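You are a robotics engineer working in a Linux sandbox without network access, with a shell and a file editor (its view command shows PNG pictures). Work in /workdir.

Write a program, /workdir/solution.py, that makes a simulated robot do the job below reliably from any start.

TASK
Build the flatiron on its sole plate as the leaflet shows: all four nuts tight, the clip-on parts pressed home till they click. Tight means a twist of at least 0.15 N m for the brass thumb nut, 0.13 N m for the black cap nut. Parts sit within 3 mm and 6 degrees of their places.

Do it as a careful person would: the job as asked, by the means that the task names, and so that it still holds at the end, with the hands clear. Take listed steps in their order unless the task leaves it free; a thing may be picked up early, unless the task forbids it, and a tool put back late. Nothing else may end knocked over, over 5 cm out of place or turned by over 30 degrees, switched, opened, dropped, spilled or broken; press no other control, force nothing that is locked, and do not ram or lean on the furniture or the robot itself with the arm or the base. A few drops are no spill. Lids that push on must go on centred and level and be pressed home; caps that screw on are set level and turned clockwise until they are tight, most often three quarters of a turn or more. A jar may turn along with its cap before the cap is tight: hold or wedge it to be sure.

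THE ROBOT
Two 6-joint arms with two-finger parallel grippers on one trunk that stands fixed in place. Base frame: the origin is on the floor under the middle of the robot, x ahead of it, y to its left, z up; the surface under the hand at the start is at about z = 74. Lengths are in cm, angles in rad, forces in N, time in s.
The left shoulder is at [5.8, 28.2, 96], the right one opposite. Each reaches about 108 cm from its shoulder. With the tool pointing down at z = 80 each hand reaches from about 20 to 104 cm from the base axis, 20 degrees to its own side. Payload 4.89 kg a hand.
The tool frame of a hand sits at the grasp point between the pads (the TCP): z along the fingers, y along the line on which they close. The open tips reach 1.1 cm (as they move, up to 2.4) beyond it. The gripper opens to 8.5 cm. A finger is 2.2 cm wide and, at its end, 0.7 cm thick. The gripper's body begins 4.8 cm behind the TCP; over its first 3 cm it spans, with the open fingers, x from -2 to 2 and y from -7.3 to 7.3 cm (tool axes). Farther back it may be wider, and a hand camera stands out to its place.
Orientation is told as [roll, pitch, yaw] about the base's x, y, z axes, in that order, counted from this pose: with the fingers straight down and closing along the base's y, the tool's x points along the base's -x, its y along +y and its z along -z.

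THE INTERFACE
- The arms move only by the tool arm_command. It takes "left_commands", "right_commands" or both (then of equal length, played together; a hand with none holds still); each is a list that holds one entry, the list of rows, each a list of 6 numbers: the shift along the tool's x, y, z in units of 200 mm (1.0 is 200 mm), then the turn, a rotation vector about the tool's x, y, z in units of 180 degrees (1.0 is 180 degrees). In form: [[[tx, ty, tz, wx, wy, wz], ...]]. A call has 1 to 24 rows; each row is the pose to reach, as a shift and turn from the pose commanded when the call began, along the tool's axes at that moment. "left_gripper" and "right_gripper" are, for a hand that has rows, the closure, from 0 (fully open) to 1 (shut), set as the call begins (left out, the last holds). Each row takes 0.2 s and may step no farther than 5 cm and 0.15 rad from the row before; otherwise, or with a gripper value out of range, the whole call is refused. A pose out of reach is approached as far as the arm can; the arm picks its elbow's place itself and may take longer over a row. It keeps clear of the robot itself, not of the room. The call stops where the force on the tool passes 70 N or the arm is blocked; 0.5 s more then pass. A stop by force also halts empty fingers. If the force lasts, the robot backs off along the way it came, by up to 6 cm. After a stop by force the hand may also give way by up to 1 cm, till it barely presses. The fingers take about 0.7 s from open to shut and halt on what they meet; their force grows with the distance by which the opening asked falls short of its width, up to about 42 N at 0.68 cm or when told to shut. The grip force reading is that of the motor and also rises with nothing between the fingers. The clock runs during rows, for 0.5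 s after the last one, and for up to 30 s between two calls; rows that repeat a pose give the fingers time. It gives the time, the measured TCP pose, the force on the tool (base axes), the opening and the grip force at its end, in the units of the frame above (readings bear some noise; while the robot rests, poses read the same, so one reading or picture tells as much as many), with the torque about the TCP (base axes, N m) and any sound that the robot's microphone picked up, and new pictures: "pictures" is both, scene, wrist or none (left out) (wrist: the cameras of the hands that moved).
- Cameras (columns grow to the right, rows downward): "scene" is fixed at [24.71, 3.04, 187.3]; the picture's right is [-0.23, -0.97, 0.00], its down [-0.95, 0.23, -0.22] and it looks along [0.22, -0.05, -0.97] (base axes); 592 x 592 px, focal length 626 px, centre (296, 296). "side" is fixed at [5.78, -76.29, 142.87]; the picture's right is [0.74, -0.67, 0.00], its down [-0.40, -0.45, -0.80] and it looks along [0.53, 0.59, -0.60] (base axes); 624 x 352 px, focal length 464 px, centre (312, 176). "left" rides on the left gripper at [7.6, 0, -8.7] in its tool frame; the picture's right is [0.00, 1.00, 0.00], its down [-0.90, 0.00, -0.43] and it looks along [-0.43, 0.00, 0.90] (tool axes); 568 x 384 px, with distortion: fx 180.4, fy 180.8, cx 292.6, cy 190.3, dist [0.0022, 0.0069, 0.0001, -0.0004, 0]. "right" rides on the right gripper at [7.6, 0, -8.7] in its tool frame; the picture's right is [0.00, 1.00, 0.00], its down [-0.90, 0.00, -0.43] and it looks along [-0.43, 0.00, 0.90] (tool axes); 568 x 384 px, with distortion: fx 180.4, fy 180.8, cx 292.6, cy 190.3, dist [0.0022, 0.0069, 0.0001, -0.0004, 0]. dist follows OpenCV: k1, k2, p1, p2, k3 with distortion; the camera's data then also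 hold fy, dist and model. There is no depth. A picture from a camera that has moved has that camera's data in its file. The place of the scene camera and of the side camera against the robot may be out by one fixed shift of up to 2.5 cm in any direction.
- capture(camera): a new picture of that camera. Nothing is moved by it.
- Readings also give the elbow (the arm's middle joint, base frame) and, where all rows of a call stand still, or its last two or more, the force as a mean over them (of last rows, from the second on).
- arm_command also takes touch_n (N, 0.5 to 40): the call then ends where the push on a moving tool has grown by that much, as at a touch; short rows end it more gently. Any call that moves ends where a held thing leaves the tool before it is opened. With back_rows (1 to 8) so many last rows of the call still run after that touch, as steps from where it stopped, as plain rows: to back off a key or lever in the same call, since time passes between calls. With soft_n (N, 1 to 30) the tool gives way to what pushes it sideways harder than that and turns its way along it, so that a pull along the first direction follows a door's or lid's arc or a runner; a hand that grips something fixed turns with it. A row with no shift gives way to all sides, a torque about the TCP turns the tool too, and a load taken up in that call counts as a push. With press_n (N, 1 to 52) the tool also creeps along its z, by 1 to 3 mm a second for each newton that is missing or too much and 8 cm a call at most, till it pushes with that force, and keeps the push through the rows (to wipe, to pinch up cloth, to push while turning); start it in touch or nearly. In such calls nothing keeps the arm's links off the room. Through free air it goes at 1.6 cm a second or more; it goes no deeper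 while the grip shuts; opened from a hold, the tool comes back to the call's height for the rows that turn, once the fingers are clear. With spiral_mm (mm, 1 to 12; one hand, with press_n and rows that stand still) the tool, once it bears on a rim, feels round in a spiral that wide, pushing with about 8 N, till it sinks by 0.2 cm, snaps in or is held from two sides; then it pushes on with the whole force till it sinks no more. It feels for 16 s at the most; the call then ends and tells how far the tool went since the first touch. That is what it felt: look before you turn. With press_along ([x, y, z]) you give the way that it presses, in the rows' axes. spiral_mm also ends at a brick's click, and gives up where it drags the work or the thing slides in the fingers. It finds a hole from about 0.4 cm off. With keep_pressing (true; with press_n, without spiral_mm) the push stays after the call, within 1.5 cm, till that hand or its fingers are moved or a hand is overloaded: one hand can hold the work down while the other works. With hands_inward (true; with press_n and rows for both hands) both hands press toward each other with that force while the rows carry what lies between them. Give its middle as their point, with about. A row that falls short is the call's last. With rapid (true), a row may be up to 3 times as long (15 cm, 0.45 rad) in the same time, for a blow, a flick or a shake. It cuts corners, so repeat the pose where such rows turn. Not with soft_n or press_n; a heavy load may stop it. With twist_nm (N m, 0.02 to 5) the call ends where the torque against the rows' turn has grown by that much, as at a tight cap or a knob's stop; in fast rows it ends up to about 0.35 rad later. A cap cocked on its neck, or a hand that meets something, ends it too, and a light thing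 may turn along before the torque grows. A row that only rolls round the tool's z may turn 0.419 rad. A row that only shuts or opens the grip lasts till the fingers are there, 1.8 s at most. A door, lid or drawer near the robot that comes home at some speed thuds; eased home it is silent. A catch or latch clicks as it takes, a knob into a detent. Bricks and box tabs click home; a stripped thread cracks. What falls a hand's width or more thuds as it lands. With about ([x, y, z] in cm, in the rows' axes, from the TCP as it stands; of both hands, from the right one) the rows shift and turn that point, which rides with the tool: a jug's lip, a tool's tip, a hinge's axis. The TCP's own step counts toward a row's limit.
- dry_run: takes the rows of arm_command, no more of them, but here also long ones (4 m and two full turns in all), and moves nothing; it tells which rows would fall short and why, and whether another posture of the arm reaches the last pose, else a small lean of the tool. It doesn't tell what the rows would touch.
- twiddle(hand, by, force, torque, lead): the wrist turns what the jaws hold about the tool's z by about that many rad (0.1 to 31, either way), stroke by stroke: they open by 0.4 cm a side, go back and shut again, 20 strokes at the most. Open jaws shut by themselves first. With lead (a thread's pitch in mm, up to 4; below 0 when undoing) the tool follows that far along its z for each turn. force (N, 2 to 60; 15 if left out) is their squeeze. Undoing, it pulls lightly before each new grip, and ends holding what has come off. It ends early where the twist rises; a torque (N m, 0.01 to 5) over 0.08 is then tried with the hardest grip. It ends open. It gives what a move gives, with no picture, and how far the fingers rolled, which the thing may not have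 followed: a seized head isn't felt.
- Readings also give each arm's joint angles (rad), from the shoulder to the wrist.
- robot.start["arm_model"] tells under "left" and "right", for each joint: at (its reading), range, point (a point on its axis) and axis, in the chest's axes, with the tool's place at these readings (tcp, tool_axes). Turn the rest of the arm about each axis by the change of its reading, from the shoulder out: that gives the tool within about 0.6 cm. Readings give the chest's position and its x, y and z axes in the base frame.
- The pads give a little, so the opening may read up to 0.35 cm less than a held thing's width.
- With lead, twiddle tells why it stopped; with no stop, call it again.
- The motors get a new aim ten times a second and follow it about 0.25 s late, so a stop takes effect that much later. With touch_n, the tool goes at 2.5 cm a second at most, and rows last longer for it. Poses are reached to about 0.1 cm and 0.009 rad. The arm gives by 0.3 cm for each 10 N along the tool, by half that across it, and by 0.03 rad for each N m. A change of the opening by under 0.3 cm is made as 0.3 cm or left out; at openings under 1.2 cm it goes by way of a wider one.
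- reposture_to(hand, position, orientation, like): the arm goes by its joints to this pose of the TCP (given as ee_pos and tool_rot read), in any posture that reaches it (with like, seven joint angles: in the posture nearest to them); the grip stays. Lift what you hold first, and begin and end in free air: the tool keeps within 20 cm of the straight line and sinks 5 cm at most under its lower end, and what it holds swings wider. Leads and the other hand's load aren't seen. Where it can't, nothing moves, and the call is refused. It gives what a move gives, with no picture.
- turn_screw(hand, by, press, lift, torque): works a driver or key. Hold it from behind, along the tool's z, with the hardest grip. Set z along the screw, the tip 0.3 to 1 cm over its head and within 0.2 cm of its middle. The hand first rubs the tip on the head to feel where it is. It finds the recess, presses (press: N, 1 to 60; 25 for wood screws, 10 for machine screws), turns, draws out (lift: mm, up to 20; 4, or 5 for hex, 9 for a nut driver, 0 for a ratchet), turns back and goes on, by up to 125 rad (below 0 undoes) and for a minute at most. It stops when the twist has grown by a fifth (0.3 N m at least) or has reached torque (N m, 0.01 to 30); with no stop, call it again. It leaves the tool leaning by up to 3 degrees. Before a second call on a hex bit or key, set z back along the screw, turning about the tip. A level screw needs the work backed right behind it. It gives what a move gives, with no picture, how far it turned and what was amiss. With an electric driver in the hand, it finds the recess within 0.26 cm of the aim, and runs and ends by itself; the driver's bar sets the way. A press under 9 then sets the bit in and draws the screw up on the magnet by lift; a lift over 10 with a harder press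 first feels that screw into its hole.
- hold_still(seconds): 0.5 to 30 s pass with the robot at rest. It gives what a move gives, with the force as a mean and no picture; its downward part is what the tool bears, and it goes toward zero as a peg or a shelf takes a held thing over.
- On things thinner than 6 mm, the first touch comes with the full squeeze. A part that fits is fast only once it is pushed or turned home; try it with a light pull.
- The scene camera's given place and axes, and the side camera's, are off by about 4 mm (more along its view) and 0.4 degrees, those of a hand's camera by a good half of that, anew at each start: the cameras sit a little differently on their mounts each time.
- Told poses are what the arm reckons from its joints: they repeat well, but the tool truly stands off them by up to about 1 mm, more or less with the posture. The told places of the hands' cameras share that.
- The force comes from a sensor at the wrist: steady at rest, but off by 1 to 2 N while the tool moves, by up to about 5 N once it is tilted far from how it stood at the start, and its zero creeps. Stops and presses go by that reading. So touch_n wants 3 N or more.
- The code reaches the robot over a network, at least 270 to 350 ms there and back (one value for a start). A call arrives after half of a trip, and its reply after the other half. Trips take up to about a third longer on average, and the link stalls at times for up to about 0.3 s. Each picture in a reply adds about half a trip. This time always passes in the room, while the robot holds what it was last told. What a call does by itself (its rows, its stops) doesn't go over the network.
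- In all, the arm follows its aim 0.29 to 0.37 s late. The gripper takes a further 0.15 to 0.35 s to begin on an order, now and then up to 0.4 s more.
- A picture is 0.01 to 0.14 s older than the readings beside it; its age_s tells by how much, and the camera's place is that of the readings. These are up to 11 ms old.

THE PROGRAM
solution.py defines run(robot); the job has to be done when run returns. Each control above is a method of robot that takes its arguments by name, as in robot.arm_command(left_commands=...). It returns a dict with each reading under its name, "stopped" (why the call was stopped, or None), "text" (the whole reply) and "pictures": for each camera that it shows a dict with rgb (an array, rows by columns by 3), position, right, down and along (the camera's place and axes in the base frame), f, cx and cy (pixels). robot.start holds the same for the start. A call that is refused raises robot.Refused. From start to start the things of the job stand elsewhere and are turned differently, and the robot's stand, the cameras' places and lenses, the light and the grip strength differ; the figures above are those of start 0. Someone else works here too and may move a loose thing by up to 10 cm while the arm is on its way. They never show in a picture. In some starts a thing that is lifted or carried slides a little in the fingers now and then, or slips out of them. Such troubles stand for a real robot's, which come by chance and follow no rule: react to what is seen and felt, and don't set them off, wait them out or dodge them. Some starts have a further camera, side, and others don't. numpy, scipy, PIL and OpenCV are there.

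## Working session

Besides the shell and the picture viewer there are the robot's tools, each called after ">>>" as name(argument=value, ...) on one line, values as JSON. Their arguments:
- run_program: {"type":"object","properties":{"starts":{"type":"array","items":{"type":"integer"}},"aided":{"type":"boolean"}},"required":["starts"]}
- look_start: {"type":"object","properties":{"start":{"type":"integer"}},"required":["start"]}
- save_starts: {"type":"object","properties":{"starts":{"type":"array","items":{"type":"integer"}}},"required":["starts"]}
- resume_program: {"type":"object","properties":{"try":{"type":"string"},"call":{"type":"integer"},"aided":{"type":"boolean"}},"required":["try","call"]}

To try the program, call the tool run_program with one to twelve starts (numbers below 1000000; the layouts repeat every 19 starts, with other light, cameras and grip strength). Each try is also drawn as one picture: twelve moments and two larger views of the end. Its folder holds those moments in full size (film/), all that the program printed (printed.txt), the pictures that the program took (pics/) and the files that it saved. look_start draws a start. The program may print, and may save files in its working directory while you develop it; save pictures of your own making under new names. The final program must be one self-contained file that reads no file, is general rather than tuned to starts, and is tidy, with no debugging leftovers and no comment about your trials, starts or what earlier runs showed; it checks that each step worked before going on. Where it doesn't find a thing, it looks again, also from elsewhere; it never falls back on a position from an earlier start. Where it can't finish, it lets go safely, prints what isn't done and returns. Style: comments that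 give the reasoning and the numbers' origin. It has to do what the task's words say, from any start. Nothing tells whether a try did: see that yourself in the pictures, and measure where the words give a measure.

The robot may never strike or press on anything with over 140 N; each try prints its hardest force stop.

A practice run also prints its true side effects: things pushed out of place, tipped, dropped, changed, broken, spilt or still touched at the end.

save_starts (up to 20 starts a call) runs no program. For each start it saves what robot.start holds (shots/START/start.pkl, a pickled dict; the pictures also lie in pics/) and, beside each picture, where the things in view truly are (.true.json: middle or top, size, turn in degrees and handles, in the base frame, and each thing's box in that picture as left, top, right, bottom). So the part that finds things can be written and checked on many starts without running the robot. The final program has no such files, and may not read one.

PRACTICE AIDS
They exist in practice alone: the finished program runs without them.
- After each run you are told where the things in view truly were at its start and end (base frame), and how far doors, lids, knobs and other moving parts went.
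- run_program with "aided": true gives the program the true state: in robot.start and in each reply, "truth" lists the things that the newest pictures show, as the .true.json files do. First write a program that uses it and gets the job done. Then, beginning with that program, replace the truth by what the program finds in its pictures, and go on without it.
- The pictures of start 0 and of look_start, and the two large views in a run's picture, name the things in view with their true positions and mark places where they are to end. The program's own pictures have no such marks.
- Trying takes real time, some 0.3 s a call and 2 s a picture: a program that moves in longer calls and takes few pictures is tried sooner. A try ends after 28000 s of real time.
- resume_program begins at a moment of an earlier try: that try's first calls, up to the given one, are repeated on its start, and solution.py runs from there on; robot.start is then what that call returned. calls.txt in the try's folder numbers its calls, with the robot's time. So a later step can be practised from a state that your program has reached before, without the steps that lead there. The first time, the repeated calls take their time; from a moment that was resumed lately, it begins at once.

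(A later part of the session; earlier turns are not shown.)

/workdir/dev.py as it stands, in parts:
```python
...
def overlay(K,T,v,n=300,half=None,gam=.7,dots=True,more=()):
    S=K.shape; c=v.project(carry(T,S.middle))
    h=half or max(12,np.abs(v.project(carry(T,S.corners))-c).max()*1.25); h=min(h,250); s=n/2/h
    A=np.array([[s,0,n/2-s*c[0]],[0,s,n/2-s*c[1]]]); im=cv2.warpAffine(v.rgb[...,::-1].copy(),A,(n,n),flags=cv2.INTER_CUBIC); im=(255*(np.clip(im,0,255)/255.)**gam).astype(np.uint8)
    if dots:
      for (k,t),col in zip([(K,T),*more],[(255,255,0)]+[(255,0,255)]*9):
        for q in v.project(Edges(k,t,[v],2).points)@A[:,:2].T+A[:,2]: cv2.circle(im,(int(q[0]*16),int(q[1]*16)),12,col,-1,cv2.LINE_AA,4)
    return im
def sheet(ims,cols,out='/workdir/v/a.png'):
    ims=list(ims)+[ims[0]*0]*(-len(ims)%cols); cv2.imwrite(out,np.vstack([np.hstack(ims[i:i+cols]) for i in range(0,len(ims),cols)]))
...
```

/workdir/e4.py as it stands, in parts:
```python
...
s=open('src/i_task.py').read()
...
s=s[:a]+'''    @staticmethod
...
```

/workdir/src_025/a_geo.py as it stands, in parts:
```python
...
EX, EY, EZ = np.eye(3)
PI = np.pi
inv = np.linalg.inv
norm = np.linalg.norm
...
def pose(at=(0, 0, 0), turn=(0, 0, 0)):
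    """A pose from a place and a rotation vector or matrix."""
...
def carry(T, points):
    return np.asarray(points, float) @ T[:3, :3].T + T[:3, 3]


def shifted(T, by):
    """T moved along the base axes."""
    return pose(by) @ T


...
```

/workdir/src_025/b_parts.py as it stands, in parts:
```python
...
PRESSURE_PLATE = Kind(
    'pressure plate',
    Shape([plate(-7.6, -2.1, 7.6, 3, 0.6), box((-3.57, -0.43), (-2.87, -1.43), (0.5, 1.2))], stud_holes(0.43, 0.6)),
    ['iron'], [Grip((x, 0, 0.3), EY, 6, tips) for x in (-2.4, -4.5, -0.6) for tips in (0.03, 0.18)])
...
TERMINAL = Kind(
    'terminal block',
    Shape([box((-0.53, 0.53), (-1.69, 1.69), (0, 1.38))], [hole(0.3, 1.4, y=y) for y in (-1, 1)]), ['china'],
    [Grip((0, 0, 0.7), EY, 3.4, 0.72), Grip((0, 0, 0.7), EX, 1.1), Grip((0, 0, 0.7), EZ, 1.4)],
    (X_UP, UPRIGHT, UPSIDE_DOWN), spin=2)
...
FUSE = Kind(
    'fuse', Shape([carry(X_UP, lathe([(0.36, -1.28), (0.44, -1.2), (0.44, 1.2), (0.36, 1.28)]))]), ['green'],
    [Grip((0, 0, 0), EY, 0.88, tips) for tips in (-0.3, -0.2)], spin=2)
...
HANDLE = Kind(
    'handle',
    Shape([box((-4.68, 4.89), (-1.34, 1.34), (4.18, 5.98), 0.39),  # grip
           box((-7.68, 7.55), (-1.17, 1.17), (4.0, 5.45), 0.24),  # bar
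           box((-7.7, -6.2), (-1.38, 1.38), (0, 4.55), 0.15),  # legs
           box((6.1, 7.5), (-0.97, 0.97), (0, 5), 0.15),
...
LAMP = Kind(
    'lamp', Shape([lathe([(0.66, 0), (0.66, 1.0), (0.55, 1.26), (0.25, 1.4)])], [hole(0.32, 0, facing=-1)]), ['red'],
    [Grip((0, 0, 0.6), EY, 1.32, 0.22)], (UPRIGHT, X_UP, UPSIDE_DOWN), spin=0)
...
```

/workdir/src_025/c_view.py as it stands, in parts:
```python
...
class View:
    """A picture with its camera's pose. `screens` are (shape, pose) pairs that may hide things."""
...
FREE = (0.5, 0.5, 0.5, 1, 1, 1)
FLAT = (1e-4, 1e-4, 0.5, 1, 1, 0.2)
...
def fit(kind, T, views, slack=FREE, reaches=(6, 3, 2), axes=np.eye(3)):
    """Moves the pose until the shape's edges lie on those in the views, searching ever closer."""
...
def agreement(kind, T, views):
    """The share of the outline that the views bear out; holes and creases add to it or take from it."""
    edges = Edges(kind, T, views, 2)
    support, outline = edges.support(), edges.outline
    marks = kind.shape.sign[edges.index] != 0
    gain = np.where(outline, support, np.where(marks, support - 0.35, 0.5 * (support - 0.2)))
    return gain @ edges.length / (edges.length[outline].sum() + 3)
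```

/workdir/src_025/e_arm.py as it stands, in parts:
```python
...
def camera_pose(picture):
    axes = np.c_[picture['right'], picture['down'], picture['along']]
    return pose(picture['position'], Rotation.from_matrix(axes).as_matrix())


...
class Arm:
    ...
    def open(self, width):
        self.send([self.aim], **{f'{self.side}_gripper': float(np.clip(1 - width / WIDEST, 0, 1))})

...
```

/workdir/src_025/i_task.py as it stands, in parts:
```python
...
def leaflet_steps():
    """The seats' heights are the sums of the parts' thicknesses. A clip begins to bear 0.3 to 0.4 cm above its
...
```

>>> run_program(starts=[152,153,155,156,157,158,159,161,163,164,169,170])

```text
start 152: the program ran to its end; ended at 2587 s after 935 calls; force stops 0; side effects: none; picture: runs/025_start152/film.png
truly, at the start (base frame, cm): heating element middle [45.0, 26.3, 76.0], turned -90.0 degrees; insulating plate middle [55.5, 26.3, 76.0], turned -90.0 degrees; pressure plate middle [65.7, 34.9, 76.0], turned 166.0 degrees; steel cover middle [69.3, -37.6, 76.6], turned 49.0 degrees; handle deck middle [53.8, -32.4, 76.1], turned -90.0 degrees; brass thumb nut middle [39.2, -7.3, 75.4], turned 138.0 degrees; brass thumb nut middle [44.9, 11.7, 75.4], turned 41.0 degrees; thermal fuse middle [45.5, -0.5, 76.1], turned -90.0 degrees; terminal block middle [50.1, -4.5, 75.4], turned 25.0 degrees; thermostat middle [40.9, 15.8, 75.8], turned -178.0 degrees; black cap nut middle [71.4, 20.1, 75.7], turned -3.0 degrees; black cap nut middle [63.1, 8.4, 75.7], turned -90.0 degrees; heat dial middle [68.1, 13.0, 75.5], turned 52.0 degrees; iron handle middle [43.8, -38.5, 76.3], turned 145.0 degrees; heel rest middle [73.5, -19.1, 75.5], turned 0.0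 degrees; cord guard middle [71.0, -1.6, 75.6], turned 85.0 degrees
truly, at the end (base frame, cm): heating element middle [57.7, -2.8, 75.8], turned -90.0 degrees; insulating plate middle [57.6, -2.9, 76.2], turned -90.0 degrees; pressure plate middle [57.6, -2.9, 77.0], turned -90.0 degrees; steel cover middle [57.5, -4.0, 77.3], turned -90.0 degrees; handle deck middle [57.6, -3.6, 79.4], turned -90.0 degrees; brass thumb nut middle [57.6, -7.2, 77.5], turned 101.0 degrees; brass thumb nut middle [57.6, 1.6, 77.5], turned 25.0 degrees; thermal fuse middle [55.4, -0.9, 77.4], turned -90.0 degrees; terminal block middle [57.5, 3.8, 77.7], turned 90.0 degrees; thermostat middle [57.6, -2.9, 78.9], turned 90.0 degrees; black cap nut middle [57.6, 1.6, 80.6], turned -54.0 degrees; black cap nut middle [57.6, -7.2, 80.6], turned 176.0 degrees; heat dial middle [57.6, -2.9, 80.6], turned -90.0 degrees; iron handle middle [57.6, -2.0, 82.6], turned -90.0 degrees; heel rest middle [57.6, 5.7, 82.4], turned -90.0 degrees; cord guard middle [57.6, 3.7, 87.1], turned 98.0 degrees
the deck slipped out of the fingers; starting over with the deck
the flatiron is built

start 153: the program ran to its end; ended at 2808 s after 1113 calls; force stops 0; side effects: none; picture: runs/025_start153/film.png
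truly, at the start (base frame, cm): heating element middle [45.0, 26.3, 76.0], turned -90.0 degrees; insulating plate middle [55.5, 26.3, 76.0], turned -90.0 degrees; pressure plate middle [57.3, 15.3, 75.5], turned 54.0 degrees; steel cover middle [69.8, -27.4, 76.6], turned 92.0 degrees; handle deck middle [53.8, -32.4, 76.1], turned -90.0 degrees; brass thumb nut middle [48.3, -0.3, 75.4], turned 177.0 degrees; brass thumb nut middle [41.5, -4.0, 75.4], turned -115.0 degrees; thermal fuse middle [45.5, -0.5, 76.1], turned -90.0 degrees; terminal block middle [41.0, 10.9, 75.4], turned 161.0 degrees; thermostat middle [46.8, -16.3, 75.8], turned 177.0 degrees; black cap nut middle [70.0, 18.2, 75.7], turned 108.0 degrees; black cap nut middle [65.4, -10.4, 75.7], turned 93.0 degrees; heat dial middle [47.6, -7.0, 75.5], turned -16.0 degrees; iron handle middle [38.4, -34.4, 76.3], turned 87.0 degrees; heel rest middle [71.5, -11.1, 75.6], turned 169.0 degrees; cord guard middle [53.1, -16.8, 75.6], turned -77.0 degrees
truly, at the end (base frame, cm): heating element middle [57.6, -2.8, 75.8], turned -90.0 degrees; insulating plate middle [57.6, -2.8, 76.2], turned -90.0 degrees; pressure plate middle [57.6, -2.6, 77.0], turned -90.0 degrees; steel cover middle [57.6, -4.0, 77.3], turned -90.0 degrees; handle deck middle [57.6, -3.5, 79.4], turned -90.0 degrees; brass thumb nut middle [57.6, -7.1, 77.5], turned 143.0 degrees; brass thumb nut middle [57.6, 1.7, 77.5], turned 141.0 degrees; thermal fuse middle [55.5, -0.7, 77.4], turned 90.0 degrees; terminal block middle [57.6, 4.0, 77.7], turned -90.0 degrees; thermostat middle [57.6, -2.6, 78.9], turned 90.0 degrees; black cap nut middle [57.6, 1.7, 80.6], turned 100.0 degrees; black cap nut middle [57.6, -7.1, 80.6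], turned 117.0 degrees; heat dial middle [57.6, -2.6, 80.6], turned -90.0 degrees; iron handle middle [57.6, -1.9, 82.6], turned -90.0 degrees; heel rest middle [57.6, 5.8, 82.4], turned -90.0 degrees; cord guard middle [57.6, 3.8, 87.1], turned -161.0 degrees
the brass nut slipped out of the fingers; starting over with the brass nut
the brass nut slipped out of the fingers; starting over with the brass nut
the brass nut slipped out of the fingers; starting over with the brass nut
the terminal block is not where it was; starting over with the terminal block
the fingers missed the fuse; starting over with the fuse
the flatiron is built

start 155: the program ran to its end; ended at 2548 s after 908 calls; force stops 0; side effects: none; picture: runs/025_start155/film.png
truly, at the start (base frame, cm): heating element middle [60.0, 16.3, 76.0], turned -90.0 degrees; insulating plate middle [70.5, 16.3, 76.0], turned -90.0 degrees; pressure plate middle [83.1, 21.5, 76.4], turned -143.0 degrees; steel cover middle [85.3, -42.8, 76.6], turned -70.0 degrees; handle deck middle [68.8, -42.4, 76.1], turned -90.0 degrees; brass thumb nut middle [54.8, -13.8, 75.4], turned 24.0 degrees; brass thumb nut middle [56.6, -5.6, 75.4], turned 178.0 degrees; thermal fuse middle [60.5, -10.5, 76.1], turned -90.0 degrees; terminal block middle [62.4, -47.8, 75.4], turned 23.0 degrees; thermostat middle [67.6, 4.6, 75.8], turned -64.0 degrees; black cap nut middle [75.8, 3.1, 75.7], turned 128.0 degrees; black cap nut middle [68.0, -28.8, 75.7], turned -178.0 degrees; heat dial middle [88.4, -4.2, 75.4], turned 156.0 degrees; iron handle middle [54.0, -43.5, 76.3], turned -82.0 degrees; heel rest middle [72.5, -0.1, 75.6], turned 92.0 degrees; cord guard middle [62.6, -21.4, 75.6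], turned -179.0 degrees
truly, at the end (base frame, cm): heating element middle [72.6, -12.7, 75.8], turned -90.0 degrees; insulating plate middle [72.6, -12.7, 76.2], turned -90.0 degrees; pressure plate middle [72.7, -12.7, 77.0], turned -90.0 degrees; steel cover middle [72.7, -13.9, 77.3], turned -90.0 degrees; handle deck middle [72.7, -13.3, 79.4], turned -90.0 degrees; brass thumb nut middle [72.6, -8.2, 77.5], turned 6.0 degrees; brass thumb nut middle [72.7, -17.0, 77.5], turned 148.0 degrees; terminal block middle [72.6, -6.1, 77.7], turned -90.0 degrees; thermostat middle [72.7, -12.7, 78.9], turned 90.0 degrees; black cap nut middle [72.6, -8.2, 80.6], turned -1.0 degrees; black cap nut middle [72.7, -17.0, 80.6], turned 104.0 degrees; heat dial middle [72.7, -12.7, 80.6], turned -90.0 degrees; iron handle middle [72.7, -11.7, 82.6], turned -90.0 degrees; heel rest middle [72.7, -4.0, 82.4], turned 90.0 degrees; cord guard middle [72.7, -6.0, 87.1], turned -135.0 degrees; pilot lamp lens middle [72.7, -19.1, 86.0], turned 45.0 degrees
the flatiron is built

start 156: the program ran to its end; ended at 2484 s after 899 calls; force stops 0; side effects: none; picture: runs/025_start156/film.png
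truly, at the start (base frame, cm): heating element middle [55.0, 16.3, 76.0], turned -90.0 degrees; insulating plate middle [65.5, 16.3, 76.0], turned -90.0 degrees; pressure plate middle [79.4, 12.3, 76.4], turned 143.0 degrees; steel cover middle [80.6, -46.9, 76.6], turned -160.0 degrees; handle deck middle [63.8, -42.4, 76.1], turned -90.0 degrees; brass thumb nut middle [51.6, -5.1, 75.4], turned -5.0 degrees; brass thumb nut middle [49.4, -31.4, 75.4], turned -96.0 degrees; thermal fuse middle [55.5, -10.5, 76.1], turned -90.0 degrees; terminal block middle [50.2, -39.6, 75.4], turned -119.0 degrees; thermostat middle [78.9, -21.0, 75.8], turned 39.0 degrees; black cap nut middle [82.3, 2.0, 75.7], turned -26.0 degrees; black cap nut middle [50.5, -19.3, 75.7], turned 125.0 degrees; heat dial middle [71.4, -28.2, 75.5], turned -98.0 degrees; iron handle middle [61.5, -37.0, 77.9], turned -95.0 degrees; heel rest middle [78.1, -34.0, 75.6], turned -78.0 degrees; cord guard middle [55.4, -5.8, 75.6], turned -96.0 degrees
truly, at the end (base frame, cm): heating element middle [67.7, -12.7, 75.8], turned -90.0 degrees; insulating plate middle [67.6, -12.8, 76.2], turned -91.0 degrees; pressure plate middle [67.6, -12.7, 77.0], turned -91.0 degrees; steel cover middle [67.6, -13.9, 77.3], turned -90.0 degrees; handle deck middle [67.7, -13.4, 79.4], turned -90.0 degrees; brass thumb nut middle [67.6, -17.1, 77.5], turned -13.0 degrees; brass thumb nut middle [67.6, -8.3, 77.5], turned -86.0 degrees; thermal fuse middle [65.5, -10.7, 77.4], turned -91.0 degrees; terminal block middle [67.7, -6.0, 77.7], turned -91.0 degrees; thermostat middle [67.6, -12.7, 78.9], turned 89.0 degrees; black cap nut middle [67.6, -8.3, 80.6], turned -136.0 degrees; black cap nut middle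 [67.6, -17.1, 80.6], turned 104.0 degrees; heat dial middle [67.6, -12.7, 80.6], turned -90.0 degrees; iron handle middle [67.6, -11.9, 82.6], turned -90.0 degrees; heel rest middle [67.6, -4.2, 82.4], turned -90.0 degrees; cord guard middle [67.6, -6.1, 87.1], turned 149.0 degrees
the flatiron is built

start 157: the program ran to its end; ended at 2438 s after 850 calls; force stops 0; side effects: none; picture: runs/025_start157/film.png
truly, at the start (base frame, cm): heating element middle [50.0, 26.3, 76.0], turned -90.0 degrees; insulating plate middle [60.5, 26.3, 76.0], turned -90.0 degrees; pressure plate middle [75.4, 15.5, 75.5], turned 136.0 degrees; steel cover middle [76.8, -36.3, 76.6], turned -28.0 degrees; handle deck middle [58.8, -32.4, 76.1], turned -90.0 degrees; brass thumb nut middle [45.8, -15.8, 75.4], turned 29.0 degrees; brass thumb nut middle [64.1, 11.3, 75.4], turned 38.0 degrees; thermal fuse middle [50.5, -0.5, 76.1], turned -90.0 degrees; terminal block middle [43.2, -24.9, 75.2], turned -180.0 degrees; thermostat middle [50.4, 11.1, 75.8], turned 70.0 degrees; black cap nut middle [58.4, 37.5, 75.7], turned 142.0 degrees; black cap nut middle [56.1, 16.4, 75.7], turned -87.0 degrees; heat dial middle [43.6, 5.7, 75.4], turned -120.0 degrees; iron handle middle [48.0, -39.4, 76.3], turned -94.0 degrees; heel rest middle [66.7, -17.9, 75.6], turned -96.0 degrees; cord guard middle [75.1, 4.5, 75.6], turned 173.0 degrees
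truly, at the end (base frame, cm): heating element middle [62.5, -2.9, 75.8], turned -90.0 degrees; insulating plate middle [62.6, -2.9, 76.2], turned -90.0 degrees; pressure plate middle [62.6, -3.0, 77.0], turned -90.0 degrees; steel cover middle [62.5, -4.0, 77.3], turned -90.0 degrees; handle deck middle [62.6, -3.5, 79.4], turned -90.0 degrees; brass thumb nut middle [62.6, -7.3, 77.5], turned 14.0 degrees; brass thumb nut middle [62.5, 1.5, 77.5], turned 19.0 degrees; thermal fuse middle [60.4, -1.0, 77.4], turned -90.0 degrees; terminal block middle [62.5, 3.7, 77.7], turned -90.0 degrees; thermostat middle [62.6, -3.0, 78.9], turned 90.0 degrees; black cap nut middle [62.6, -7.3, 80.6], turned 42.0 degrees; black cap nut middle [62.5, 1.5, 80.6], turned -94.0 degrees; heat dial middle [62.6, -3.0, 80.6], turned -90.0 degrees; iron handle middle [62.6, -2.0, 82.6], turned -90.0 degrees; heel rest middle [62.5, 5.7, 82.4], turned -89.0 degrees; cord guard middle [62.6, 3.8, 87.1], turned 68.0 degrees
the flatiron is built

start 158: the program ran to its end; ended at 2800 s after 1043 calls; force stops 0; side effects: none; picture: runs/025_start158/film.png
truly, at the start (base frame, cm): heating element middle [55.0, 26.3, 76.0], turned -90.0 degrees; insulating plate middle [65.5, 26.3, 76.0], turned -90.0 degrees; pressure plate middle [80.2, 33.3, 76.4], turned 35.0 degrees; steel cover middle [78.9, -36.1, 76.6], turned -180.0 degrees; handle deck middle [63.8, -32.4, 76.1], turned -90.0 degrees; brass thumb nut middle [68.5, 16.1, 75.4], turned 162.0 degrees; brass thumb nut middle [77.0, 15.5, 75.4], turned -101.0 degrees; thermal fuse middle [55.5, -0.5, 76.1], turned -90.0 degrees; terminal block middle [59.1, 8.5, 75.4], turned 17.0 degrees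; thermostat middle [48.7, -22.5, 75.3], turned 121.0 degrees; black cap nut middle [78.5, 20.5, 75.7], turned -118.0 degrees; black cap nut middle [69.0, -17.1, 75.7], turned 41.0 degrees; heat dial middle [48.6, 0.8, 75.4], turned -158.0 degrees; iron handle middle [53.1, -39.7, 76.3], turned -176.0 degrees; heel rest middle [80.3, -0.1, 75.6], turned 140.0 degrees; cord guard middle [64.5, 13.5, 75.6], turned 100.0 degrees
truly, at the end (base frame, cm): heating element middle [67.5, -2.9, 75.8], turned -90.0 degrees; insulating plate middle [67.5, -2.9, 76.2], turned -89.0 degrees; pressure plate middle [67.6, -3.0, 77.0], turned -90.0 degrees; steel cover middle [67.6, -4.1, 77.3], turned -89.0 degrees; handle deck middle [67.6, -3.6, 79.4], turned -89.0 degrees; brass thumb nut middle [67.5, -7.3, 77.5], turned 111.0 degrees; brass thumb nut middle [67.5, 1.5, 77.5], turned -126.0 degrees; thermostat middle [67.6, -3.0, 78.9], turned 90.0 degrees; black cap nut middle [67.5, 1.5, 80.6], turned 144.0 degrees; black cap nut middle [67.5, -7.3, 80.6], turned 124.0 degrees; heat dial middle [67.6, -3.0, 80.6], turned -89.0 degrees; iron handle middle [67.6, -2.1, 82.6], turned -89.0 degrees; heel rest middle [67.5, 5.6, 82.4], turned -89.0 degrees; cord guard middle [67.5, 3.7, 87.1], turned -6.0 degrees; pilot lamp lens middle [67.7, -9.4, 86.0], turned 165.0 degrees; neck label reel middle [56.0, 51.5, 74.8], turned -90.0 degrees
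the deck slipped out of the fingers; starting over with the deck
the deck slipped out of the fingers; starting over with the deck
the dial has moved; starting over with the dial
the flatiron is built

start 159: the program ran to its end; ended at 2453 s after 906 calls; force stops 0; side effects: none; picture: runs/025_start159/film.png
truly, at the start (base frame, cm): heating element middle [55.0, 21.3, 76.0], turned -90.0 degrees; insulating plate middle [65.5, 21.3, 76.0], turned -90.0 degrees; pressure plate middle [80.9, 7.8, 75.5], turned 67.0 degrees; steel cover middle [82.4, -41.3, 76.6], turned -21.0 degrees; handle deck middle [63.8, -37.4, 76.1], turned -90.0 degrees; brass thumb nut middle [47.9, -19.1, 75.0], turned 86.0 degrees; brass thumb nut middle [77.1, -0.1, 75.4], turned -21.0 degrees; thermal fuse middle [55.5, -5.5, 76.1], turned -90.0 degrees; terminal block middle [50.7, -1.0, 75.4], turned -112.0 degrees; thermostat middle [70.1, 5.9, 75.8], turned 102.0 degrees; black cap nut middle [57.5, -16.0, 75.7], turned -173.0 degrees; black cap nut middle [72.2, -22.9, 75.7], turned -24.0 degrees; heat dial middle [48.6, -7.2, 75.4], turned 71.0 degrees; iron handle middle [53.9, -43.2, 76.3], turned 104.0 degrees; heel rest middle [82.1, -15.8, 75.6], turned -172.0 degrees; cord guard middle [75.8, -19.6, 75.6], turned 132.0 degrees
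truly, at the end (base frame, cm): heating element middle [67.7, -7.6, 75.8], turned -90.0 degrees; insulating plate middle [67.7, -7.6, 76.2], turned -90.0 degrees; pressure plate middle [67.7, -7.6, 77.0], turned -90.0 degrees; steel cover middle [67.6, -8.8, 77.3], turned -90.0 degrees; handle deck middle [67.6, -8.3, 79.4], turned -90.0 degrees; brass thumb nut middle [67.6, -3.3, 77.5], turned 95.0 degrees; brass thumb nut middle [67.7, -12.1, 77.5], turned -50.0 degrees; thermal fuse middle [65.5, -5.7, 77.4], turned -90.0 degrees; terminal block middle [67.7, -1.0, 77.7], turned 90.0 degrees; thermostat middle [67.7, -7.6, 78.9], turned -90.0 degrees; black cap nut middle [67.6, -3.3, 80.6], turned -105.0 degrees; black cap nut middle [67.7, -12.1, 80.6], turned -41.0 degrees; heat dial middle [67.7, -7.6, 80.6], turned -90.0 degrees; iron handle middle [67.6, -6.7, 82.6], turned -90.0 degrees; heel rest middle [67.5, 1.0, 82.4], turned 90.0 degrees; cord guard middle [67.6, -1.0, 87.1], turned -172.0 degrees
the cap nut is not where it was; starting over with the cap nut
the flatiron is built

start 161: the program ran to its end; ended at 2516 s after 919 calls; force stops 0; side effects: none; picture: runs/025_start161/film.png
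truly, at the start (base frame, cm): heating element middle [50.0, 36.3, 76.0], turned -90.0 degrees; insulating plate middle [60.5, 36.3, 76.0], turned -90.0 degrees; pressure plate middle [76.9, 38.1, 75.9], turned -37.0 degrees; steel cover middle [79.0, -26.6, 76.6], turned 10.0 degrees; handle deck middle [58.8, -22.4, 76.1], turned -90.0 degrees; brass thumb nut middle [70.1, 24.0, 75.4], turned -75.0 degrees; brass thumb nut middle [79.2, 3.5, 75.0], turned 92.0 degrees; thermal fuse middle [50.5, 9.5, 76.1], turned -90.0 degrees; terminal block middle [54.2, 13.2, 75.4], turned 13.0 degrees; thermostat middle [62.2, 21.5, 75.8], turned 165.0 degrees; black cap nut middle [55.5, 21.5, 75.7], turned 58.0 degrees; black cap nut middle [68.0, -7.0, 75.7], turned 15.0 degrees; heat dial middle [73.8, 14.2, 75.5], turned 113.0 degrees; iron handle middle [46.3, -19.8, 76.3], turned 112.0 degrees; heel rest middle [58.1, -8.2, 75.6], turned 19.0 degrees; cord guard middle [53.9, 2.6, 75.6], turned -154.0 degrees
truly, at the end (base frame, cm): heating element middle [62.6, 7.1, 75.8], turned -90.0 degrees; insulating plate middle [62.6, 7.1, 76.2], turned -90.0 degrees; pressure plate middle [62.6, 7.0, 77.0], turned -90.0 degrees; steel cover middle [62.5, 5.9, 77.3], turned -90.0 degrees; handle deck middle [62.5, 6.5, 79.4], turned -90.0 degrees; brass thumb nut middle [62.6, 2.7, 77.5], turned -106.0 degrees; brass thumb nut middle [62.6, 11.5, 77.5], turned 88.0 degrees; thermal fuse middle [60.5, 9.1, 77.4], turned -90.0 degrees; terminal block middle [62.7, 13.7, 77.7], turned 89.0 degrees; thermostat middle [62.6, 7.0, 78.9], turned 89.0 degrees; black cap nut middle [62.6, 11.5, 80.6], turned 56.0 degrees; black cap nut middle [62.6, 2.7, 80.6], turned 7.0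 degrees; heat dial middle [62.6, 7.0, 80.6], turned -91.0 degrees; iron handle middle [62.5, 8.0, 82.6], turned -90.0 degrees; heel rest middle [62.6, 15.7, 82.4], turned 90.0 degrees; cord guard middle [62.6, 13.8, 87.1], turned -174.0 degrees
the flatiron is built

start 163: the program ran to its end; ended at 2645 s after 978 calls; force stops 0; side effects: none; picture: runs/025_start163/film.png
truly, at the start (base frame, cm): heating element middle [40.0, 31.3, 76.0], turned -90.0 degrees; insulating plate middle [50.5, 31.3, 76.0], turned -90.0 degrees; pressure plate middle [60.7, 21.2, 76.0], turned -102.0 degrees; steel cover middle [62.5, -31.6, 76.6], turned 76.0 degrees; handle deck middle [48.8, -27.4, 76.1], turned -90.0 degrees; brass thumb nut middle [32.7, -1.5, 75.0], turned -98.0 degrees; brass thumb nut middle [50.5, -13.4, 75.4], turned -81.0 degrees; thermal fuse middle [40.5, 4.5, 76.1], turned -90.0 degrees; terminal block middle [55.0, -15.8, 75.4], turned 5.0 degrees; thermostat middle [61.8, -6.0, 75.8], turned 101.0 degrees; black cap nut middle [69.1, 4.9, 75.2], turned -139.0 degrees; black cap nut middle [52.4, 15.4, 75.7], turned 80.0 degrees; heat dial middle [61.9, 9.0, 75.5], turned -32.0 degrees; iron handle middle [39.5, -26.7, 78.5], turned -90.0 degrees; heel rest middle [64.7, -18.5, 75.6], turned -84.0 degrees; cord guard middle [69.1, 20.1, 75.2], turned 43.0 degrees
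truly, at the end (base frame, cm): heating element middle [52.5, 2.1, 75.8], turned -89.0 degrees; insulating plate middle [52.5, 2.1, 76.2], turned -89.0 degrees; pressure plate middle [52.6, 2.2, 77.0], turned -89.0 degrees; steel cover middle [52.5, 1.0, 77.3], turned -90.0 degrees; handle deck middle [52.5, 1.5, 79.4], turned -89.0 degrees; brass thumb nut middle [52.5, 6.5, 77.5], turned 164.0 degrees; brass thumb nut middle [52.6, -2.3, 77.5], turned -92.0 degrees; thermal fuse middle [50.4, 4.1, 77.4], turned -89.0 degrees; terminal block middle [52.5, 8.8, 77.7], turned -89.0 degrees; thermostat middle [52.6, 2.2, 78.9], turned 91.0 degrees; black cap nut middle [52.5, 6.5, 80.6], turned -145.0 degrees; black cap nut middle [52.6, -2.3, 80.6], turned 57.0 degrees; heat dial middle [52.6, 2.2, 80.6], turned -89.0 degrees; iron handle middle [52.5, 3.0, 82.6], turned -90.0 degrees; heel rest middle [52.4, 10.7, 82.4], turned -89.0 degrees; cord guard middle [52.4, 8.8, 87.1], turned 0.0 degrees
the deck slipped out of the fingers; starting over with the deck
the flatiron is built

start 164: the program ran to its end; ended at 2541 s after 942 calls; force stops 0; side effects: none; picture: runs/025_start164/film.png
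truly, at the start (base frame, cm): heating element middle [40.0, 31.3, 76.0], turned -90.0 degrees; insulating plate middle [50.5, 31.3, 76.0], turned -90.0 degrees; pressure plate middle [58.2, 42.6, 75.5], turned 167.0 degrees; steel cover middle [63.8, -27.6, 76.6], turned -113.0 degrees; handle deck middle [48.8, -27.4, 76.1], turned -90.0 degrees; brass thumb nut middle [44.7, -3.2, 75.4], turned 124.0 degrees; brass thumb nut middle [44.8, 3.4, 75.4], turned 0.0 degrees; thermal fuse middle [40.5, 4.5, 76.1], turned -90.0 degrees; terminal block middle [34.9, 15.3, 75.4], turned -145.0 degrees; thermostat middle [41.9, -20.5, 75.8], turned 177.0 degrees; black cap nut middle [55.1, 20.3, 75.7], turned 83.0 degrees; black cap nut middle [56.1, 26.0, 75.7], turned 98.0 degrees; heat dial middle [68.9, 24.7, 75.3], turned -154.0 degrees; iron handle middle [36.3, -15.8, 76.3], turned -158.0 degrees; heel rest middle [67.0, 11.0, 75.6], turned 4.0 degrees; cord guard middle [31.0, -2.0, 74.7], turned -22.0 degrees
truly, at the end (base frame, cm): heating element middle [52.6, 2.2, 75.8], turned -90.0 degrees; insulating plate middle [52.5, 2.2, 76.2], turned -90.0 degrees; pressure plate middle [52.6, 2.2, 77.0], turned -90.0 degrees; steel cover middle [52.6, 0.9, 77.3], turned -90.0 degrees; handle deck middle [52.5, 1.4, 79.4], turned -90.0 degrees; brass thumb nut middle [52.6, 6.6, 77.5], turned 132.0 degrees; brass thumb nut middle [52.6, -2.2, 77.5], turned -35.0 degrees; terminal block middle [52.6, 8.8, 77.7], turned 90.0 degrees; thermostat middle [52.6, 2.2, 78.9], turned 90.0 degrees; black cap nut middle [52.6, -2.2, 80.6], turned 98.0 degrees; black cap nut middle [52.6, 6.6, 80.6], turned 106.0 degrees; heat dial middle [52.6, 2.2, 80.6], turned -90.0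 degrees; iron handle middle [52.5, 3.0, 82.6], turned -90.0 degrees; heel rest middle [52.5, 10.7, 82.4], turned 90.0 degrees; cord guard middle [52.5, 8.7, 87.1], turned 17.0 degrees; pilot lamp lens middle [52.6, -4.4, 86.0], turned 158.0 degrees
the fuse slipped out of the fingers; starting over with the fuse
the flatiron is built

start 169: the program ran to its end; ended at 2540 s after 949 calls; force stops 0; side effects: none; picture: runs/025_start169/film.png
truly, at the start (base frame, cm): heating element middle [55.0, 26.3, 76.0], turned -90.0 degrees; insulating plate middle [65.5, 26.3, 76.0], turned -90.0 degrees; pressure plate middle [75.5, 26.8, 76.0], turned 40.0 degrees; steel cover middle [84.9, -38.6, 76.4], turned -54.0 degrees; handle deck middle [63.8, -32.4, 76.1], turned -90.0 degrees; brass thumb nut middle [76.2, 14.4, 75.4], turned -178.0 degrees; brass thumb nut middle [55.6, -5.9, 75.4], turned -50.0 degrees; thermal fuse middle [55.5, -0.5, 76.1], turned -90.0 degrees; terminal block middle [58.4, -20.6, 75.4], turned 19.0 degrees; thermostat middle [64.0, -16.7, 75.8], turned -94.0 degrees; black cap nut middle [70.9, 36.8, 75.7], turned -58.0 degrees; black cap nut middle [77.6, 8.4, 75.7], turned 83.0 degrees; heat dial middle [63.4, 11.6, 75.5], turned 162.0 degrees; iron handle middle [54.5, -31.7, 78.5], turned -90.0 degrees; heel rest middle [77.9, -3.3, 75.6], turned -171.0 degrees; cord guard middle [58.7, -25.3, 75.6], turned 26.0 degrees
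truly, at the end (base frame, cm): heating element middle [67.6, -2.7, 75.8], turned -90.0 degrees; insulating plate middle [67.6, -2.8, 76.2], turned -90.0 degrees; pressure plate middle [67.6, -2.7, 77.0], turned -91.0 degrees; steel cover middle [67.5, -3.9, 77.3], turned -90.0 degrees; handle deck middle [67.5, -3.5, 79.4], turned -90.0 degrees; brass thumb nut middle [67.5, -7.2, 77.5], turned 144.0 degrees; brass thumb nut middle [67.6, 1.6, 77.5], turned -87.0 degrees; terminal block middle [67.7, 3.9, 77.7], turned 89.0 degrees; thermostat middle [67.6, -2.7, 78.9], turned -91.0 degrees; black cap nut middle [67.5, -7.2, 80.6], turned -143.0 degrees; black cap nut middle [67.6, 1.6, 80.6], turned 37.0 degrees; heat dial middle [67.6, -2.7, 80.6], turned -91.0 degrees; iron handle middle [67.5, -1.9, 82.6], turned -90.0 degrees; heel rest middle [67.5, 5.8, 82.4], turned 90.0 degrees; cord guard middle [67.5, 3.8, 87.1], turned -175.0 degrees; pilot lamp lens middle [67.5, -9.3, 86.0], turned -115.0 degrees
the thermostat is not where it was; starting over with the thermostat
the flatiron is built

start 170: the program ran to its end; ended at 2521 s after 976 calls; force stops 0; side effects: none; picture: runs/025_start170/film.png
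truly, at the start (base frame, cm): heating element middle [50.0, 21.3, 76.0], turned -90.0 degrees; insulating plate middle [60.5, 21.3, 76.0], turned -90.0 degrees; pressure plate middle [75.3, 10.1, 75.5], turned -113.0 degrees; steel cover middle [76.3, -42.2, 76.6], turned 44.0 degrees; handle deck middle [58.8, -37.4, 76.1], turned -90.0 degrees; brass thumb nut middle [55.2, 10.7, 75.4], turned -132.0 degrees; brass thumb nut middle [77.6, -16.6, 75.4], turned 48.0 degrees; thermal fuse middle [50.5, -5.5, 76.1], turned -90.0 degrees; terminal block middle [52.8, -12.1, 75.4], turned 4.0 degrees; thermostat middle [43.6, -23.3, 75.1], turned 68.0 degrees; black cap nut middle [54.3, -2.3, 75.7], turned 177.0 degrees; black cap nut middle [41.2, -15.6, 74.8], turned 57.0 degrees; heat dial middle [77.8, -26.9, 75.5], turned 113.0 degrees; iron handle middle [49.5, -36.7, 78.5], turned -90.0 degrees; heel rest middle [70.1, -23.5, 75.6], turned -59.0 degrees; cord guard middle [44.9, -28.4, 75.6], turned -110.0 degrees
truly, at the end (base frame, cm): heating element middle [62.6, -7.8, 75.8], turned -90.0 degrees; insulating plate middle [62.6, -7.8, 76.2], turned -90.0 degrees; pressure plate middle [62.6, -7.9, 77.0], turned -90.0 degrees; steel cover middle [62.6, -9.0, 77.3], turned -90.0 degrees; handle deck middle [62.5, -8.5, 79.4], turned -91.0 degrees; brass thumb nut middle [62.6, -12.2, 77.5], turned -167.0 degrees; brass thumb nut middle [62.6, -3.4, 77.5], turned 47.0 degrees; thermostat middle [62.6, -7.9, 78.9], turned 90.0 degrees; black cap nut middle [62.6, -12.2, 80.6], turned 103.0 degrees; black cap nut middle [62.6, -3.4, 80.6], turned 156.0 degrees; heat dial middle [62.6, -7.9, 80.6], turned -91.0 degrees; iron handle middle [62.6, -6.9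, 82.6], turned -91.0 degrees; heel rest middle [62.6, 0.8, 82.4], turned -90.0 degrees; cord guard middle [62.6, -1.2, 87.1], turned -24.0 degrees; pilot lamp lens middle [62.5, -14.3, 86.0], turned 164.0 degrees; brown mailer right outer wall middle [56.5, 65.6, 74.1], turned to -0.0 degrees (shut 90.0, open 0.0)
truly, parts that move: brown mailer right outer wall turns from 90 (shut) to 0 (open) degrees: -0 at the start, -0 to -0 on the way, -0 at the end
the fingers missed the fuse; starting over with the fuse
the flatiron is built
```

```bash
cd /workdir; cp solution.py solution_025.py; ls runs/025_start152 runs/025_start152/film; ls runs/025_start152/pics | tail -5; ls runs/025_start152/pics | wc -l
```

```text
runs/025_start152:
calls.txt
film
film.png
pics
printed.txt
solution.py

runs/025_start152/film:
00_0s.png
01_48s.png
02_107s.png
03_195s.png
04_304s.png
05_576s.png
06_849s.png
07_1110s.png
08_1378s.png
09_1753s.png
10_2197s.png
11_2587s.png
982_right.png
984_right.json
984_right.png
986_right.json
986_right.png
476
```

View /workdir/runs/025_start153/film.png

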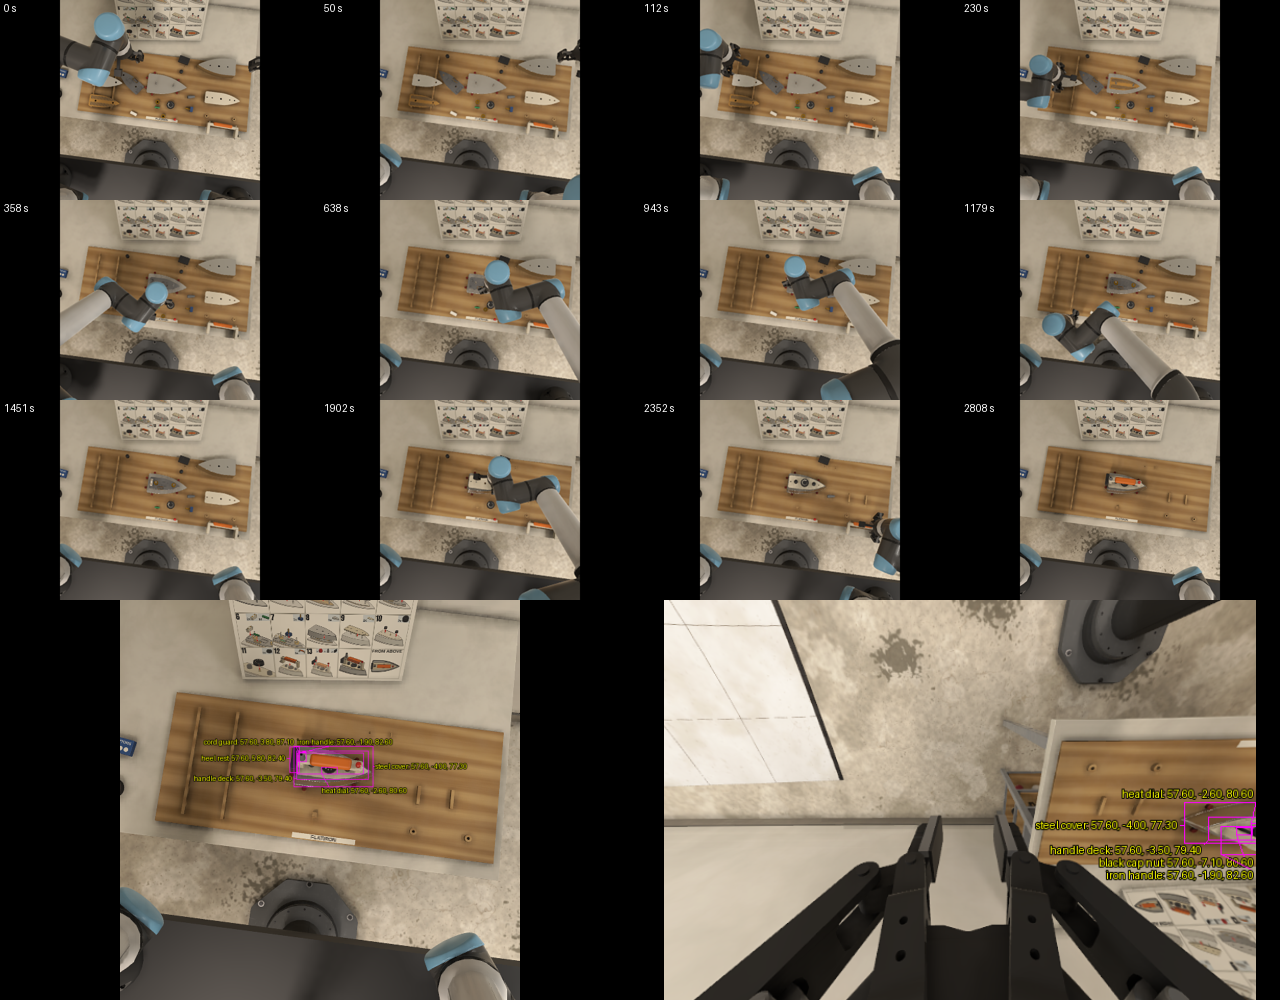

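```bash
cd /workdir; cat runs/025_start152/pics/986_right.json | head -c 600; echo; cat > t54.py <<'EOF'
from dev import *
IRON={152:(57.6,-2.85),153:(57.6,-2.7),155:(72.65,-12.7),156:(67.6,-12.7),157:(62.55,-2.9),158:(67.5,-2.9),159:(67.65,-7.65),161:(62.6,7.1),163:(52.55,2.15),164:(52.6,2.2),169:(67.55,-2.8),170:(62.6,-7.8)}
SEAT={s.kind:s.seat for s in leaflet_steps()}
def load(f):
    d=json.load(open(f[:-4]+'.json')); d['rgb']=cv2.imread(f)[...,::-1]; return View(d,camera_pose(d))
A,B=[],[]
for k,(x,y) in IRON.items():
    iron=pose((x,y,75.6),(0,0,-PI/2))
    fs=sorted((f for f in glob.glob(f'runs/025_start{k}/pics/*.png') if 'left' in f or 'right' in f),key=lambda f:int(f.split('/')[-1].split('_')[0]))
    near=[f for f in fs if norm(np.array(json.load(open(f[:-4]+'.json'))['position'])-iron[:3,3])<34]
    vs=[(f,load(f)) for f in near]
    def best(ref,kinds):
        """the latest pair of pictures, from different places, in which all of the kinds show"""
        for (f,a),(g,b) in list(zip(vs,vs[1:]))[::-1]:
            if norm(a.eye-b.eye)<8 or f.split('_')[-1]!=g.split('_')[-1]: continue
            R=fit(ref,iron@SEAT[ref],[a,b],FLAT,(8,5,3,2))
            if agreement(ref,R,[a,b])<.3: continue
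            out=[]
            for kind in kinds:
                S=R@inv(SEAT[ref])@SEAT[kind]
                T=max((fit(kind,shifted(S,h*EZ),[a,b],FREE,(5,3,2)) for h in (0,.4)),key=lambda T:agreement(kind,T,[a,b]))
                ax=0 if kind is FUSE else 2
                out.append((kind,T,agreement(kind,T,[a,b]),carry(inv(S)@T,kind.shape.middle)-kind.shape.middle,np.degrees(np.arcsin(norm(np.cross(T[:3,ax],S[:3,ax]))))))
            if min(o[2] for o in out)>.33: return g,a,b,out
    for ref,kinds,ims,half in ((PRESSURE_PLATE,(FUSE,TERMINAL),A,75),(HANDLE,(LAMP,),B,110)):
        r=best(ref,kinds)
        if not r: print(k,'not found',ref.name); continue
        g,a,b,out=r
        print(k,g.split('/')[-1],*(f'| {o[0].name} score {o[2]:.2f} off mm {np.round(10*o[3],1)} tilt {o[4]:.0f}' for o in out),flush=True)
        v=min((a,b),key=lambda v:norm(v.eye-out[0][1][:3,3]))
        im=overlay(ref,iron@SEAT[ref],v,260,half,dots=False); cv2.putText(im,str(k),(4,18),0,.6,(0,255,255),2); ims.append(im)
sheet(A,6,'v/a.png'); sheet(B,6,'v/b.png')
EOF
timeout 560 python t54.py
```

```text
{"position": [51.26, 0.16, 98.97], "right": [-0.4958, 0.8685, -0.0022], "down": [0.7882, 0.4511, 0.4187], "along": [0.3646, 0.2059, -0.9081], "f": 180.4, "cx": 292.6, "cy": 190.3, "fy": 180.8, "dist": [0.0022, 0.0069, 0.0001, -0.0004, 0], "model": "radial", "age_s": 0.038}
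152 449_left.png | fuse score 0.35 off mm [-0.2 -2.9  2.6] tilt 19 | terminal block score 0.41 off mm [ 3.3  3.7 -2.7] tilt 7
152 984_right.png | lamp score 0.80 off mm [ 0.3 -0.2 -0.4] tilt 1
153 749_right.png | fuse score 0.63 off mm [0.8 0.6 3.5] tilt 1 | terminal block score 0.42 off mm [0.3 0.7 1.9] tilt 2
153 1163_right.png | lamp score 0.67 off mm [-0.7  0.3  0.5] tilt 3
155 506_right.png | fuse score 0.42 off mm [ 0.3 -0.4  1.3] tilt 4 | terminal block score 0.52 off mm [ 0.5 -0.   0.5] tilt 5
155 956_right.png | lamp score 0.74 off mm [-0.1 -0.1  0.4] tilt 3
156 464_left.png | fuse score 0.64 off mm [  7.7  -4.6 -12.3] tilt 9 | terminal block score 0.98 off mm [-0.8  1.6  5.7] tilt 11
156 944_left.png | lamp score 0.79 off mm [-0.1  0.1  0.7] tilt 5
157 468_left.png | fuse score 0.62 off mm [ 0.5 -0.4  1.1] tilt 2 | terminal block score 0.93 off mm [-0.5 -0.4  0.9] tilt 2
157 896_left.png | lamp score 0.78 off mm [-2.4  0.4 -1.4] tilt 4
158 500_right.png | fuse score 0.60 off mm [-1.2  0.6  3.8] tilt 0 | terminal block score 0.64 off mm [-1.   1.3  2.6] tilt 0
158 1095_left.png | lamp score 0.80 off mm [-0.1 -0.2  0.1] tilt 1
159 496_right.png | fuse score 0.42 off mm [0.5 0.1 0.9] tilt 1 | terminal block score 0.50 off mm [-1.6 -0.3  0.7] tilt 12
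159 953_right.png | lamp score 0.76 off mm [-0.1 -0.2 -0.2] tilt 1
161 516_left.png | fuse score 0.67 off mm [-1.7 -0.4  2.1] tilt 2 | terminal block score 0.77 off mm [-2.3 -0.5  1.5] tilt 3
161 967_right.png | lamp score 0.75 off mm [ 0.1 -0.   0.2] tilt 1
163 555_right.png | fuse score 0.58 off mm [-1.   0.5  3.8] tilt 2 | terminal block score 0.64 off mm [-1.5  0.9  2.2] tilt 1
163 1031_left.png | lamp score 0.85 off mm [ 0.  -0.3 -0. ] tilt 1
164 513_right.png | fuse score 0.61 off mm [ 1.3 -1.   1.8] tilt 7 | terminal block score 0.44 off mm [ 0.5 -0.8  1. ] tilt 4
164 993_right.png | lamp score 0.68 off mm [ 0.7 -0.3  0.7] tilt 2
169 550_right.png | fuse score 0.51 off mm [-0.4 -1.  -0. ] tilt 1 | terminal block score 0.63 off mm [-0.1 -0.8  0.3] tilt 1
169 998_right.png | lamp score 0.74 off mm [ 0.  -0.2  0.3] tilt 1
170 not found pressure plate
170 1023_right.png | lamp score 0.70 off mm [ 0.2 -0.1  0.4] tilt 3
```

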